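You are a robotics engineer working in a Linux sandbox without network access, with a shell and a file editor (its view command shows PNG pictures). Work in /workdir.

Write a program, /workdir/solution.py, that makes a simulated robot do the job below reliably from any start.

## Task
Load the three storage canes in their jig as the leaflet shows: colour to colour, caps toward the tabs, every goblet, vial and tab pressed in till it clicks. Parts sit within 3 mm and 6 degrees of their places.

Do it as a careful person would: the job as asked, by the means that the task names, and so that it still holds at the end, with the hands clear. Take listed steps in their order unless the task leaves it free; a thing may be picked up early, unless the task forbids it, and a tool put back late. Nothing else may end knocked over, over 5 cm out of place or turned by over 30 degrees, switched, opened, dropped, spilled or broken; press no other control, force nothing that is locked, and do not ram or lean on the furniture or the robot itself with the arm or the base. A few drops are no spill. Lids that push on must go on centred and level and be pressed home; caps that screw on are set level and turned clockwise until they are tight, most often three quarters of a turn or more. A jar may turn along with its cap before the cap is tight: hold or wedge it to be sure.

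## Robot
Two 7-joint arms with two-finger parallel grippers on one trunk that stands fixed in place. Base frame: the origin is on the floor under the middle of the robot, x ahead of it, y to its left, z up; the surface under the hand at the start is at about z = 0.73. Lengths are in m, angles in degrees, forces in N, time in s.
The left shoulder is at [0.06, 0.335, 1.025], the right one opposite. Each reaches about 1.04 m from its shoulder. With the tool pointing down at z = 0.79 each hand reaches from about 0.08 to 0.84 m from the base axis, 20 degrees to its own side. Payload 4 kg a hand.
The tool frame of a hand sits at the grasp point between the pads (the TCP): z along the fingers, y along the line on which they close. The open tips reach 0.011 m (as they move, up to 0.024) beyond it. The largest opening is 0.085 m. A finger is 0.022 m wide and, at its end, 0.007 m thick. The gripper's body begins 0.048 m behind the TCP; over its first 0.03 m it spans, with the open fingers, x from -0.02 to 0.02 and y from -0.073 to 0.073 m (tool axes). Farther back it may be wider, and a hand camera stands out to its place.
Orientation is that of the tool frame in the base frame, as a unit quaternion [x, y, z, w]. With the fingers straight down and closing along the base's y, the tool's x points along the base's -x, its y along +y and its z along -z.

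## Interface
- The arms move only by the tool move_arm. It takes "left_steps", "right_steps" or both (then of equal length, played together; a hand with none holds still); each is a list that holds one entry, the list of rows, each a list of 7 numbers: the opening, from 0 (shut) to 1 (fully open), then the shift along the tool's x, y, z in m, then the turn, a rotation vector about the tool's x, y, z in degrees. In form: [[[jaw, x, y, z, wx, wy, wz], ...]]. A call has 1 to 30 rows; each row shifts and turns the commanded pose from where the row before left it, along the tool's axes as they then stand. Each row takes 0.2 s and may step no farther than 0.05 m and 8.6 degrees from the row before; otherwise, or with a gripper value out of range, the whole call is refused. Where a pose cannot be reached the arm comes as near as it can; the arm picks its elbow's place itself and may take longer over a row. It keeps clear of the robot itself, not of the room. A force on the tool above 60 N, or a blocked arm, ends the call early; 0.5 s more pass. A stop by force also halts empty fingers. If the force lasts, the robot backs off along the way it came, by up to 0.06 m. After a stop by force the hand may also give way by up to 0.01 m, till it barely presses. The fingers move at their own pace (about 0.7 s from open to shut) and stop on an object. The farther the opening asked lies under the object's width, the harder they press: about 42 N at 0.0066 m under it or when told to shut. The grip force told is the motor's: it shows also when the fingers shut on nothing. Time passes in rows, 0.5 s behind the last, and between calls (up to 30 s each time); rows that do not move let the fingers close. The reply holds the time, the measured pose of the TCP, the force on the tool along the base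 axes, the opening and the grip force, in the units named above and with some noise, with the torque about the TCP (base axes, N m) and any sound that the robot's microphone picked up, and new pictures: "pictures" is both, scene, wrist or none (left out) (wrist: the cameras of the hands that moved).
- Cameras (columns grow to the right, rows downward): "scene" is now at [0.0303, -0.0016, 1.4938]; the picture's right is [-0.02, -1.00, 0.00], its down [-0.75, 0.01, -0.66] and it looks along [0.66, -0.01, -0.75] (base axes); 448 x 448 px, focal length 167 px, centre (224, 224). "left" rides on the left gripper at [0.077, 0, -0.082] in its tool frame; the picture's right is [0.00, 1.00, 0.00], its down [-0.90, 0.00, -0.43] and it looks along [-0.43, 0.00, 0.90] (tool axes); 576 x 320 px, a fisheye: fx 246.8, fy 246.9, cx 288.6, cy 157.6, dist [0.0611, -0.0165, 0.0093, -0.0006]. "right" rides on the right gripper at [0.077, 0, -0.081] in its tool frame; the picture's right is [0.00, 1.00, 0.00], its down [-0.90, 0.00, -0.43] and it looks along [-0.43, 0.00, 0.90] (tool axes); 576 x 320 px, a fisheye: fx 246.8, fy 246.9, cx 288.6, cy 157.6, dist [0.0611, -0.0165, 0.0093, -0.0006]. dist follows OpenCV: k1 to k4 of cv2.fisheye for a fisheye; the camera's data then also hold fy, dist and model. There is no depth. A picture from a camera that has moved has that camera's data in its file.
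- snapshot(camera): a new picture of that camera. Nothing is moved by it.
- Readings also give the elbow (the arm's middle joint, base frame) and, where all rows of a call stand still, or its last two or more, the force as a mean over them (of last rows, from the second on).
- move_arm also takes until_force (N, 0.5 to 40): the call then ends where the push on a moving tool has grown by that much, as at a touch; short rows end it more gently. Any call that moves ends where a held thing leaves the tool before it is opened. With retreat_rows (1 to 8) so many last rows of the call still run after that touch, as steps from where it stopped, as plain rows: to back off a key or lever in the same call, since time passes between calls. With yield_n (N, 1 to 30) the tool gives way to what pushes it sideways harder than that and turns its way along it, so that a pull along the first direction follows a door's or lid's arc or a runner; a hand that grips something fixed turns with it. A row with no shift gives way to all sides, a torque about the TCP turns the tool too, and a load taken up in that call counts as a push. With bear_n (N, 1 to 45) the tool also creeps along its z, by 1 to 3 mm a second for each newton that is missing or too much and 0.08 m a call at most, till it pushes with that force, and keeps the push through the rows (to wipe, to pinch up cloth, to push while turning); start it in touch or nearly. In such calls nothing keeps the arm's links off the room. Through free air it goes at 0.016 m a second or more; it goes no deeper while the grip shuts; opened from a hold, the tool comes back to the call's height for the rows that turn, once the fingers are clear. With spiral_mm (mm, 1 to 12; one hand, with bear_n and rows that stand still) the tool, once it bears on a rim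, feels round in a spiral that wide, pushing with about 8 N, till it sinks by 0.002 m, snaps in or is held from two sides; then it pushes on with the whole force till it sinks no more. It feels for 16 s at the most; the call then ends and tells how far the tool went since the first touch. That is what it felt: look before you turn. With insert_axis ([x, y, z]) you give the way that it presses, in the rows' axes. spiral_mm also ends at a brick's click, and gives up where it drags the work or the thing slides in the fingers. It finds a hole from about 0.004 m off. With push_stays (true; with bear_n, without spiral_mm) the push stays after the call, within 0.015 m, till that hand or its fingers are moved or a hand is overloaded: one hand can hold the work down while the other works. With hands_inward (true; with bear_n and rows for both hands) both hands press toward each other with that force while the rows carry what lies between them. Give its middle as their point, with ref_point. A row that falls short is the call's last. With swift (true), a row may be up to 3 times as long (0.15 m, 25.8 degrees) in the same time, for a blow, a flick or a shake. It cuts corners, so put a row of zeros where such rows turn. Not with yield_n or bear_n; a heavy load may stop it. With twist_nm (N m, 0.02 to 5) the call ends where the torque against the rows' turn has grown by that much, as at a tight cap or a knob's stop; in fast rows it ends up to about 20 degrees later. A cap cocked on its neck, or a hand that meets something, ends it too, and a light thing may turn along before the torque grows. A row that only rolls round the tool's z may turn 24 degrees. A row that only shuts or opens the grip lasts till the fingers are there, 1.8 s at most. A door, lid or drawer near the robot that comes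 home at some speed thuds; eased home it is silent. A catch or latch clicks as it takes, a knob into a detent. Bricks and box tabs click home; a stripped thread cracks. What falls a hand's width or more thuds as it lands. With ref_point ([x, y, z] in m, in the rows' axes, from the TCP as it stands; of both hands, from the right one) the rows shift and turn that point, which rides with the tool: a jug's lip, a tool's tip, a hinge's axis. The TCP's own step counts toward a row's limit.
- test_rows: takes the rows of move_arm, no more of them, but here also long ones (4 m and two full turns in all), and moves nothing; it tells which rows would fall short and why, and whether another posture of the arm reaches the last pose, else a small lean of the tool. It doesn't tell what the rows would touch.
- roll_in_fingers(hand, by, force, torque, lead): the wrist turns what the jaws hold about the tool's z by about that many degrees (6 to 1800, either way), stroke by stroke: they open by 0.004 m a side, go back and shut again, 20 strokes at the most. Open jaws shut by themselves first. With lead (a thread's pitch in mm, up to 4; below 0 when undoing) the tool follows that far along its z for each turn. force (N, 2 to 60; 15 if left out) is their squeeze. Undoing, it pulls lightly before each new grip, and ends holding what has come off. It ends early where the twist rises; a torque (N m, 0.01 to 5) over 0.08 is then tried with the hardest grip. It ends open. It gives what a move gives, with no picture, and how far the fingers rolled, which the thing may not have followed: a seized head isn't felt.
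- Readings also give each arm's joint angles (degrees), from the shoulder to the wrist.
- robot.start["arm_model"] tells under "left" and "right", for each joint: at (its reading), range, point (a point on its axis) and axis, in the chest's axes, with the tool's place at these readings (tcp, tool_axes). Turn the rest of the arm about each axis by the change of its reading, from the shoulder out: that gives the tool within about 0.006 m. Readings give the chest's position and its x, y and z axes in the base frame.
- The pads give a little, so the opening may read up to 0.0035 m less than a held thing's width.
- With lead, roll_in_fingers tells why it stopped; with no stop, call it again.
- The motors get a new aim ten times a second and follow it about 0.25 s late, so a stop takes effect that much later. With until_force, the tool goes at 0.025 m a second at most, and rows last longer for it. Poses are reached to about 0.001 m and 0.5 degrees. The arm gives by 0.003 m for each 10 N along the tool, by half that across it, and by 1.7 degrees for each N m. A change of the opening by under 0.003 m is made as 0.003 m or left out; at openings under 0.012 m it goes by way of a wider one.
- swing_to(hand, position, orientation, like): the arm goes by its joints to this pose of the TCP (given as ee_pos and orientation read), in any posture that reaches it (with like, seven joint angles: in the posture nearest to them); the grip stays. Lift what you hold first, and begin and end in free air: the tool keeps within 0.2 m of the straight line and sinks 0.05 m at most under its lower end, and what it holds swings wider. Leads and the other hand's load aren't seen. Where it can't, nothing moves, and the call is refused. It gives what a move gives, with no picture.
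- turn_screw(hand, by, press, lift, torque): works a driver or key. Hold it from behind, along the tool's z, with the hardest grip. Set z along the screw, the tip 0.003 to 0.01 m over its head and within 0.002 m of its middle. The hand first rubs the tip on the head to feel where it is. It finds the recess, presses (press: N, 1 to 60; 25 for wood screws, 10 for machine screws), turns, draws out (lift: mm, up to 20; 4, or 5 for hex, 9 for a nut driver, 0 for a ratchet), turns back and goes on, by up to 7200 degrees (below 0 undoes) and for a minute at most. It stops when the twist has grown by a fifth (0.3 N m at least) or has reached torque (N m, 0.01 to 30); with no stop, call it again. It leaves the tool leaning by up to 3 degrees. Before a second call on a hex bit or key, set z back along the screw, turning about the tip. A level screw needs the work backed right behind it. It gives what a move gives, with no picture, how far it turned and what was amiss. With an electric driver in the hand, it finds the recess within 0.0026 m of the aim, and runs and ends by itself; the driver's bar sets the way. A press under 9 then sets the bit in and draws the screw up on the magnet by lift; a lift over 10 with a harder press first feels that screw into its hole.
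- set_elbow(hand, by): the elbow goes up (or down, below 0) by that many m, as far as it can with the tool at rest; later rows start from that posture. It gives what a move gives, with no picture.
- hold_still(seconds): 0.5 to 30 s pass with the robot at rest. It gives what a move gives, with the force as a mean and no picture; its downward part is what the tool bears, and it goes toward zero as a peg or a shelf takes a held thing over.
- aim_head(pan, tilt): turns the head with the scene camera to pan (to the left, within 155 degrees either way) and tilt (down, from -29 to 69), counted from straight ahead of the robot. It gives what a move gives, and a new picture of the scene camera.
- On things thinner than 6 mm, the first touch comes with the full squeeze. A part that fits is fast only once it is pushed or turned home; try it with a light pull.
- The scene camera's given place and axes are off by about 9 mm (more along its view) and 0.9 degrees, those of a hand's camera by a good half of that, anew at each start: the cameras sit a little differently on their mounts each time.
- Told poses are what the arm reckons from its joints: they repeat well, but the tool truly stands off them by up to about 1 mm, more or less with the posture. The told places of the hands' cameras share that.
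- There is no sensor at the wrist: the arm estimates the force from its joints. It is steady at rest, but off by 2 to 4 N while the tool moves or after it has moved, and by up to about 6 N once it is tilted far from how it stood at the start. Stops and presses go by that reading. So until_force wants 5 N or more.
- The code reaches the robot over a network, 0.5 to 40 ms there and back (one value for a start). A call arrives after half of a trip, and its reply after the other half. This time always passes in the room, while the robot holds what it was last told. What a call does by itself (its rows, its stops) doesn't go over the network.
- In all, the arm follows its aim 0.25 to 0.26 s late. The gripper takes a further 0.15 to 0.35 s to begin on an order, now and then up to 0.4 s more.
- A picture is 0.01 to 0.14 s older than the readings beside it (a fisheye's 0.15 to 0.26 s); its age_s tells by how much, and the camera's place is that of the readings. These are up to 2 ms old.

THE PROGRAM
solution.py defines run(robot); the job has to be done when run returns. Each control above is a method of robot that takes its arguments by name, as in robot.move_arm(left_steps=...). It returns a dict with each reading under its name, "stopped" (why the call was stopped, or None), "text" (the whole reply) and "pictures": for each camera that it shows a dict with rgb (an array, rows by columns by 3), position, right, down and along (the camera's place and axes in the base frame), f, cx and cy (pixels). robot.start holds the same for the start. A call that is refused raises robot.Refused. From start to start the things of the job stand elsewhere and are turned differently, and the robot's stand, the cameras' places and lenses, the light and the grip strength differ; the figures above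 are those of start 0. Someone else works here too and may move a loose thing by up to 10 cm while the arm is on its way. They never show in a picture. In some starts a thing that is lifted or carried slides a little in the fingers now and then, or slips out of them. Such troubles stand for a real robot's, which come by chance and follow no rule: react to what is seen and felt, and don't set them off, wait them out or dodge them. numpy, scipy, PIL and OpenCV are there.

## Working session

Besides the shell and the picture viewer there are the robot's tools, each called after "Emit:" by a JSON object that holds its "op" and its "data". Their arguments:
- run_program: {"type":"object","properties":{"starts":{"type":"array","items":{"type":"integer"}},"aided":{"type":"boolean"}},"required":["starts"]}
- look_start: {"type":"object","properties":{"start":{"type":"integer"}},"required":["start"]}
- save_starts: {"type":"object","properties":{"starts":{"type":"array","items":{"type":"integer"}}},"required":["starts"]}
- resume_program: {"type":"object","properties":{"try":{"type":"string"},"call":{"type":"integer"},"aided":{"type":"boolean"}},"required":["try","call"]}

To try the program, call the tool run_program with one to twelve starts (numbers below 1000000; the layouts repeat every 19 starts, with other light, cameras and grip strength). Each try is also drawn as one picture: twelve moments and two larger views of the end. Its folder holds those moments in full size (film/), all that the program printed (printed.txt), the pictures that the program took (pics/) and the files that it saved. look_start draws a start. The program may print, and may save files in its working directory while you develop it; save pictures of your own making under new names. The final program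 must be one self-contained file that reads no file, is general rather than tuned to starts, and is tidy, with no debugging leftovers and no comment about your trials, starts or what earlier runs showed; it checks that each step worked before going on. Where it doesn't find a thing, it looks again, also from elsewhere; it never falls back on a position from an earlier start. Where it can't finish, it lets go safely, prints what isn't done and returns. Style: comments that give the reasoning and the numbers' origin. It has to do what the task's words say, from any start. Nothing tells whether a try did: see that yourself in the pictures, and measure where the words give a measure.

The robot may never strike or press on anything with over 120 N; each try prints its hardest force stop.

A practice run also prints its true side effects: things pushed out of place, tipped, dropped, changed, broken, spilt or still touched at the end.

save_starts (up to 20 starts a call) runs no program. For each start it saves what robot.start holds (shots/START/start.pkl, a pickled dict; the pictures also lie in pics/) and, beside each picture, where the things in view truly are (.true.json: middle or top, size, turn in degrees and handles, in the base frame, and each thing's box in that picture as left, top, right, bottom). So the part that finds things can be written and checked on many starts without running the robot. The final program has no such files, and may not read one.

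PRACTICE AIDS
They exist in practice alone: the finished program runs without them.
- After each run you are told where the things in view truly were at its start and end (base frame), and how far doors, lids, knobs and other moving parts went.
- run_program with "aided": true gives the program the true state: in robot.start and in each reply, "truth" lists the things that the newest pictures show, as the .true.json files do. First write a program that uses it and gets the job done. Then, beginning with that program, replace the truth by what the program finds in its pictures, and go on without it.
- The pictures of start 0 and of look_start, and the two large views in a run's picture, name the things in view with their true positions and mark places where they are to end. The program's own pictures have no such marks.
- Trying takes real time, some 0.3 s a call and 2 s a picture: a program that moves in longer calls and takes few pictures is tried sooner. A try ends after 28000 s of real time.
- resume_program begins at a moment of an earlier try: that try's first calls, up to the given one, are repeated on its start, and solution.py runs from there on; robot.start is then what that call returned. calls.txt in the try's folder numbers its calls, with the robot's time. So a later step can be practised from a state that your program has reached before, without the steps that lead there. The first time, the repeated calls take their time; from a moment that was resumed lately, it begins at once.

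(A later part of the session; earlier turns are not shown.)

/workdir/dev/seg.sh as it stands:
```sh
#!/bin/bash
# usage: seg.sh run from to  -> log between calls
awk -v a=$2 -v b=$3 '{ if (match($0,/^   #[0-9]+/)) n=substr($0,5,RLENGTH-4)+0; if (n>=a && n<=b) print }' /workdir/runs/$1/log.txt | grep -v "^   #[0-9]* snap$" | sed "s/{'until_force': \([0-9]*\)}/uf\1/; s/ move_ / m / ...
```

View /workdir/runs/020_start27/film.png

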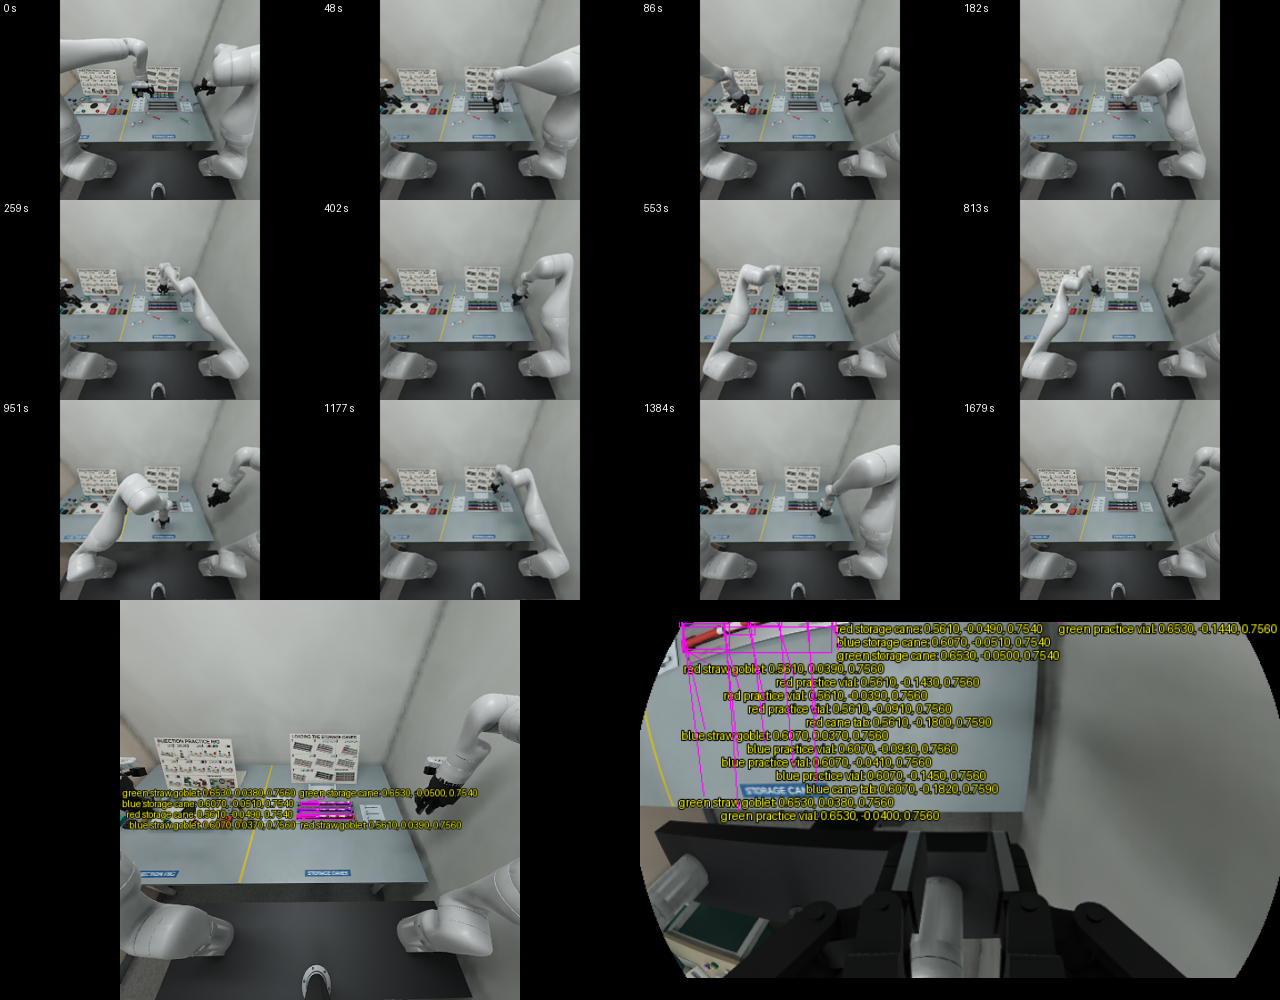

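```bash
cd /workdir && dev/seg.sh 020_start20 414 430 200; echo; dev/seg.sh 020_start21 929 944 200; echo; dev/seg.sh 020_start27 78 94 200
```

```text
 #414 swing l t543 [336.4 208.1 825.3] F [1.3, -0.4, -1.8] w 0.022 
 #415 m l t543 [336.4 207.9 824.4] F [1.22, -0.68, -1.82] w 0.022 
<< refit True 3 views q0.75 [423.6 209. 736.2] ypr [48.7 0.5 0.1] (4s cpu)
<< best left SEAT cost 0.6 grasp 0.0 w12.4 open24.4 slant 0>6 tool [428.3 214.5 757.3] ypr [ 48.7 0.5 180. ] (1s cpu)
 #417 m l t549 [336.4 207.9 824.4] F [1.21, -0.72, -1.8] w 0.0341 
 #418 m l t550 [336.4 207.8 824.4] F [1.21, -0.68, -1.8] w 0.0241 
 #419 swing l t551 [428.8 214.7 835.5] F [-1.6, 0.0, 0.0] w 0.0241 
 #420 m l t554 [431. 216.1 787.4] F [-0.6, 1.5, -0.4] w 0.0241 uf9 
 #421 m l t554 [430.9 216. 787.8] F [-0.81, 1.51, -0.54] w 0.0241 
last look 0.00 [-0. -0. 0.] rot [ 0. 0. -0.]
 #423 m l t556 [430.8 216. 835.8] F [0.5, -0.7, -2.0] w 0.0241 
<< pick TROUBLE
>> handle =========== red vial [423.6 209. 736.2] ypr [48.7 0.5 0.1] seat 42 call 423
<< best left SEAT cost 1.4 grasp 0.2 w12.4 open24.4 slant 0>13 tool [434.2 221.2 757.2] ypr [ 48.7 0.5 180. ] (1s cpu)
 #424 swing l t558 [435.5 124. 823.8] F [-0.8, -0.5, 1.2] w 0.0241 
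 #425 m l t559 [435.6 124.1 823.9] F [-0.7, -0.33, 0.78] w 0.0241 
 #427 swing l t560 [432.7 219.6 823.8] F [-1.6, -0.4, 0.2] w 0.0241 
 #428 m l t561 [432.6 219.5 823.9] F [-1.62, -0.37, 0.21] w 0.0241 
 #430 swing l t563 [337.9 209.7 824.6] F [0.9, 0.5, 0.1] w 0.0241 

 #929 swing l t1248 [ 747. -136.9 813.7] F [0.6, -0.9, -1.7] w 0.0265 
 #930 m l t1249 [ 747.2 -137. 813. ] F [0.61, -0.71, -1.63] w 0.0265 
<< refit True 3 views q0.83 [ 722.5 -255. 734.9] ypr [ 64.2 84.2 -55.2] (1s cpu)
<< best left bench cost 8.3 grasp 3.3 w16.0 open28.0 slant 36>42 tool [ 714.8 -245.4 759.1] ypr [ -64.3 -36.5 -174. ] (4s cpu)
 #932 m l t1255 [ 747.2 -137. 813.1] F [0.64, -0.71, -1.61] w 0.0384 
 #933 m l t1256 [ 747.2 -137. 813.2] F [0.63, -0.69, -1.62] w 0.0283 
 #934 swing l t1258 [ 703.8 -231.3 826.7] F [-0.1, -1.9, 0.0] w 0.0283 
 #935 m l t1260 [ 704. -230.4 782.8] F [-0.2, -1.2, -0.7] w 0.0283 uf9 
 #936 m l t1261 [ 704. -230.7 783.8] F [-0.24, -1.25, -0.63] w 0.0283 
last look 0.00 [ 0. 0. -0.] rot [ 0. -0. 0.]
 #938 m l t1263 [ 704. -230.8 827.5] F [0.0, -2.8, -0.8] w 0.0283 
<< pick TROUBLE
>> handle =========== red tab [ 722.5 -255. 734.9] ypr [ 64.2 84.2 -55.2] seat 131 call 938
<< best right bench cost 9.4 grasp 1.4 w16.0 open28.0 slant 17>55 tool [ 718.3 -251.8 759.6] ypr [117.8 16.6 175. ] (4s cpu)
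 #939 swing l t1270 [ 359.8 550.1 1049.8] F [0.2, -0.4, -0.4] w 0.0283 
 #940 swing r t1277 [ 788.2 -266.2 833.3] F [-0.6, 0.0, -0.3] w 0.0221 
 #941 m r t1277 [ 788. -266.2 833.2] F [-0.66, -0.11, -0.25] w 0.0221 
 #943 swing r t1280 [ 716.3 -242.5 823. ] F [0.5, 0.2, -0.2] w 0.0221 
 #944 m r t1281 [ 716.4 -242.4 823.1] F [0.63, 0.19, -0.19] w 0.0221 

 #79 swing r t138 [ 795.2 -143.9 823.2] F [0.4, -0.1, 0.5] w 0.0852 
 #80 m r t138 [ 795. -143.9 823.2] F [0.72, -0.39, 0.51] w 0.0852 
<< refit True 3 views q0.76 [810. -50.2 741.9] ypr [-90. -0.2 -1.1] (1s cpu)
<< best right SEAT cost 2.4 grasp 1.1 w10.0 open22.0 slant 18>20 tool [802.3 -79.1 771.1] ypr [ 0.1 -18.9 179.8] (1s cpu)
 #82 m r t143 [ 795.1 -144. 823.3] F [0.69, -0.41, 0.43] w 0.0219 
 #83 swing r t144 [792.2 -78.2 826.1] F [-0.2, -0.6, 0.8] w 0.0219 
 #84 m r t146 [792.8 -79.1 799. ] F [1.2, 0.2, 1.6] w 0.0219 uf9 
 #85 m r t147 [792.8 -79.2 799.5] F [1.31, 0.15, 1.53] w 0.0219 
last look 0.79 [-0.36 0.29 0.2 ] rot [ 0.05 -0.05 0.05]
 #87 m r t147 [794.4 -80.1 794.8] F [1.7, -0.2, 1.6] w 0.0219 
 #88 m r t149 [801.8 -79.2 771.1] F [1.1, 0.3, 1.4] w 0.0219 uf7 
 #89 m r t151 [802.6 -78.8 771.2] F [1.12, -0.5, 2.28] w 0.01 
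 #90 m r t152 [802.8 -79.6 785.6] F [0.2, 0.9, 0.6] w 0.0 uf30 ['stopped in row 5 (right hand): the held thing left the tool; the commanded pose is now the measured one']
 #91 m r t153 [802.6 -79.7 785.7] F [-0.04, 1.1, 0.57] w 0.0219 
 #92 m r t154 [796. -79.1 804.3] F [1.1, 0.0, 0.1] w 0.0219 
 #93 m r t155 [796.1 -79.2 826. ] F [-0.4, 0.6, -0.8] w 0.0219 
<< pick TROUBLE
>> handle =========== red cane [810. -50.2 741.9] ypr [-90. -0.2 -1.1] seat 0 call 93
<< best right SEAT cost 3.1 grasp 1.8 w10.0 open22.0 slant 18>20 tool [793.2 -27.1 768.1] ypr [ 0.1 -18.9 179.8] (2s cpu)
 #94 swing r t159 [782.3 27.5 820.4] F [0.9, -0.1, 0.9] w 0.0219 
```

```bash
cd /workdir && awk 'length>100{c++} length>105{d++} length>110{e++} END{print c,d,e}' dev/src/*.py; awk 'length>100{print FILENAME":"FNR": "$0}' dev/src/*.py | sed 's/dev.src.//' | grep -v "log("; grep -n "log(" dev/src/*.py | cut -c1-100
```

```text
76 18 4
b_shapes.py:87:             nearest[near[hit]], colour[near[hit]], owner[near[hit]] = enter[hit], solid.colour, index
c_models.py:76:         solids += [box((x + side * 6.7, x + side * 10), (y + posts - 3, y + posts + 3), (4, 20.5), OTHER)
c_models.py:86:          Shape(pale_topped((-50, 50), (-75, 75), (0, 4)) + pale_topped((-56.5, 56.5), (75, 87), (0, 12))
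c_models.py:107:                    box((-11, 11), (side * half, side * (half + 13.5)), (tip - 40, tip - 6.3), OTHER),
c_models.py:120:     """A leaflet on its stand, 310 mm long and leaning back by 29 degrees, with the room under it."""
d_vision.py:10:     The two arms reckon the same place up to 2 mm apart; base turns this arm's poses into common ones.
d_vision.py:114:         padded = np.resize(flat, (len(flat) // 1024 + 1, 1024, 2))      # remap limits a row's length
d_vision.py:140:     colour, owner = (a.reshape(-1, 4) for a in cast(scene, view.eye, view.rays(probes).reshape(-1, 3)))
e_arm.py:8: JOINT_SIGNS = {"left": np.array([-1, 1, 1, 1, 1, 1, 1]), "right": np.array([1, 1, -1, 1, -1, 1, -1])}
e_arm.py:15: PARKED = {"left": laid((0.36, 0.55, 1.05), 180) @ DOWN, "right": laid((0.38, -0.37, 1.05), 180) @ DOWN}
e_arm.py:111:             if (joints is not None and np.minimum(joints - JOINT_LOW, JOINT_HIGH - joints).min() > spare
e_arm.py:131:         for share, y in itertools.product((0.1, 0.2, 0.4, 0.7, 1), SHOULDER[side][1] * np.array([0.3, 1])):
e_arm.py:180:         """Whether a part has snapped in, and not popped out again, since sounds were last cleared."""
e_arm.py:196:             self.note(self.robot.move_arm(**{f"{self.side}_steps": [rows[first:first + 30]]}, **options))
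f_finding.py:27:         maps = {colour: cv2.blur(likeness(rgb, colour) * seen, (3, 3)) for colour in (*COLOURS, DARK)}
f_finding.py:86:     shown[..., PINK] *= 1 - cv2.dilate(shown[..., RED].copy(), np.ones((3, 3)))     # blurred red looks pink
f_finding.py:168:     """Points that tile a tab, their normals, and their areas in mm2; the label's count as negative."""
f_finding.py:185:     """A map of the pixels round a place: 1 for a colour that nothing known explains, -1 for none."""
f_finding.py:190:     evidence[v, u] = np.minimum(2 * likeness(view.rgb[v, u], colour) - 1, known != colour) * (owner != 0)
f_finding.py:201:     surface, slot = (middles[:, None] + local @ axes.transpose(0, 2, 1) for local in (points, SLOT_LINES))
f_finding.py:215:     """The likeliest poses of a tab that rests on a face within 8 mm of a place, each another way."""
f_finding.py:226: END_FOR_END = pose(-6.25 * MM * X) @ turn(Z, 180) @ pose(6.25 * MM * X)     # about a goblet's colour
f_finding.py:233:     """Fits a part in all the ways in which it might fill a rough pose: the best, and its quality."""
f_finding.py:235:         return [fit(part.shape, frame, views, ROUGH[part.kind], scene, *reaches) for frame in frames]
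f_finding.py:238:         """Clips that are sunk into the bench or the plate can't be missed, so they would fit well."""
f_finding.py:254:             fit(part.shape, way, views, spread(2, (0.01, 0.01, 6)), scene, (4, 3, 2), pose(way[:3, 3]))
f_finding.py:302:         for rough in candidates(hull, kind, colour, count if kind == "cane" else count and count + 4):
f_finding.py:309:             if count and part.quality > TRUE_FIT and not any(overlap(part, other) for other in found):
f_finding.py:331:                 relief[other.depth(apply(inverse(frame), grid - (height - 1) * MM * Z)) < 4 * MM] = 0
g_grasps.py:114:                     patch((-4, 0, 4), range(-6, 7, 2)), 15, (0, 5, -5), (7, 5, 2, -1, -2.5), cost, True)
g_grasps.py:123: SKEWS = {"cane": (), "goblet": (22, -22, 45, -45), "vial": (22, -22, 45, -45), "tab": (14, -14, 28, -28)}
g_grasps.py:135:     """The grasps along one pinch at one lean and skew that hold the part and leave the fingers free."""
g_grasps.py:148:             held.append((5 * (1 - hold) ** 2 + (offset / 40) ** 2, pinch.seats and hold > 0.5 and not skew,
g_grasps.py:185:             waiting += [grasp._replace(cost=grasp.cost + least) for grasp in grasps_at(part, *way, obstacles)]
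g_grasps.py:262:                 cost = self.obstacles.cost(apply(tool, finger_sweep(grasp.width, grasp.width + RELEASE)))
g_grasps.py:277:             level = laid((0, 0, 0), heading(axes[:3, 0])) @ inverse(along((0, 0, 0), axes[:3, 0])) @ axes
g_grasps.py:292:         """The cost and the part's pose for laying it on a free spot, turned for its next handling."""
g_grasps.py:298:             fall = max(0, -(sweep @ axes[2, :3]).min() - rest + 0.5 * MM)     # if the fingers land first
g_grasps.py:301:             # Lengthwise like the seats; a tab that is still to be tipped with its label to the right.
g_grasps.py:323:                 if cost + least >= best.cost or not self.reaches(arm.side, grasp.tool, grasp.opening):
g_grasps.py:340:             swept, ends = way[:, None] + apply(start, finger_sweep(0.0, 0.0)), (start, shifted(start, travel))
g_grasps.py:347:         """A stroke that rolls a tube sideways: pressed 1.5 mm, it goes half as far as the fingers."""
g_grasps.py:352:         """A stroke along a line through a point that shoves the part with the fingers' thin ends."""
g_grasps.py:357:         return self.stroke(tip + (rear - 15.2 * MM) * ahead, shift + 8 * MM * ahead, (90, -90), sides)
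g_grasps.py:364:         spots = apply(part.frame, np.outer((0, 0.35, -0.35, 0.7, -0.7), part.shape.corners[:, 0].max() * X))
g_grasps.py:368:             # Raised a little, the part is clear of what it lies on, and meets only what bars its way.
g_grasps.py:369:             if min(self.obstacles.clearance(skin + share * shift + 2 * MM * Z) for share in (0.5, 1)) < 0:
g_grasps.py:379:                 best = next((Drag(cost, *stroke, moved.frame) for stroke in strokes if stroke), best)
g_grasps.py:404:                 stroke = self.roll(apply(jig, np.array([front[0], groove + aside / 2, z]) * MM), shift, sides)
h_bench.py:16: JIG_STATIONS = {"right": [(0, -0.02, 90), (0, 0.12, 90), (0, 0, 180), (0, 0.02, -90), (0, -0.12, -90)],
h_bench.py:45:         return [*self.fixed, *self.fixtures.items(), *(part.item for part in parts if part is not without)]
h_bench.py:117:         """Fits one camera to the jig; the right arm's reckoning is the common one. Gives the views."""
h_bench.py:220:         targets = part.frame[:3, 3] + np.array([(1, 1, 0), (1, -1, 0), (-1, -1, 0), (-1, 1, 0)]) * 0.07
h_bench.py:246:         doubtful = [seat for seat in self.seated if seat.kind != "cane" or seat.colour not in loaded]
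i_job.py:13: AIMS = np.array([(0, 0, 0), (-1, 0, 0), (1, 0, 0), (-2, 0, 0), (2, 0, 0), (0, -1, 0), (0, 1, 0)]) * MM
i_job.py:44:         """Takes a part and lifts it. Gives the grasp as it was made, or None with the hand empty."""
i_job.py:60:                     if (self.holds(arm, grasp) and arm.move_by(0.015 * Z, step=0.003, until_force=30)
i_job.py:64:                         arm.move(tool, step=0.004, until_force=TOUCH)   # held askew: back down with it
i_job.py:104:         """Pushes down in steps of some 4 N till a click, a limit in N or a floor; then eases off."""
i_job.py:131:                                 self.bench.scene(part), (12, 8, 5, 3, 2), view.tool @ pose(0.02 * Z))
i_job.py:138:         slid = part.kind == "tab" and distance_between(inverse(grip), inverse(grasp.grip)) > 1.5 * MM
i_job.py:144:         A vial that is clicked into the cane shows its place along the rail better than the cane does.
i_job.py:150:                        key=lambda other: (other.kind != "vial", other.kind != "cane", abs(other.x - seat.x)))
i_job.py:153:             others = [(other, motion @ place) for other, place in bench.scene(part) if other is not shape]
i_job.py:202:             lined_up = self.line_up(arm, part, grasp, planned, seat) if self.holds(arm, grasp) else None
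i_job.py:217:         """Presses a landed part in and lets it go. It counts as seated by its click, a cane by sight."""
i_job.py:232:         """A part has slipped out: the arm stops where that happens, so the search begins below it."""
i_job.py:257:             if other.shape.depth(apply(inverse(other.frame) @ part.frame, part.shape.skin)).min() < 0.015:
i_job.py:269:             if not drag and risk > 9 and Planner(bench.room, scene, part, None).out_of_groove(bench.jig, sides):
i_job.py:279:         # The arm that takes the part has to measure it itself, since each reckons a little differently.
i_job.py:305:                 self.lower(arm, shifted(arm.aim, Z * (BENCH_Z + fingertip(arm.width) - arm.aim[2, 3])))
i_job.py:327:                 self.tries[pair[0]] // 4, not bench.on_jig(pair[0]), -round(pair[0].frame[1, 3], 2)))
i_job.py:356:         frame = pose(frame[:3, 3]) @ turn(unit(np.cross(down, -Z)), angle_between(down, -Z)) @ pose(axes=frame[:3, :3])
i_job.py:375:             print(f"Not done: the {COLOUR_NAME[seat.colour]} {seat.kind} at {seat.x:.0f} mm along its rail.")
dev/src/f_finding.py:324:            bright = np.log(view.rgb.sum(-1) + 40)
dev/src/h_bench.py:236:        log("sits", part, "q%.2f miss %.1f" % (quality, miss / MM), es(invers
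dev/src/i_job.py:53:            log("last look", "%.2f" % quality, es(inverse(grasp.tool) @ tool))
dev/src/i_job.py:133:            log("held", "%.2f" % quality, es(inverse(grasp.grip @ pose(0.02 * Z
dev/src/i_job.py:158:            log("seat", "%.2f" % quality, es(inverse(bench.seat_pose(seat)) @ s
dev/src/i_job.py:191:            log("landed", "%.1f" % (height / MM), np.round(aim / MM, 1), "yaw %
```

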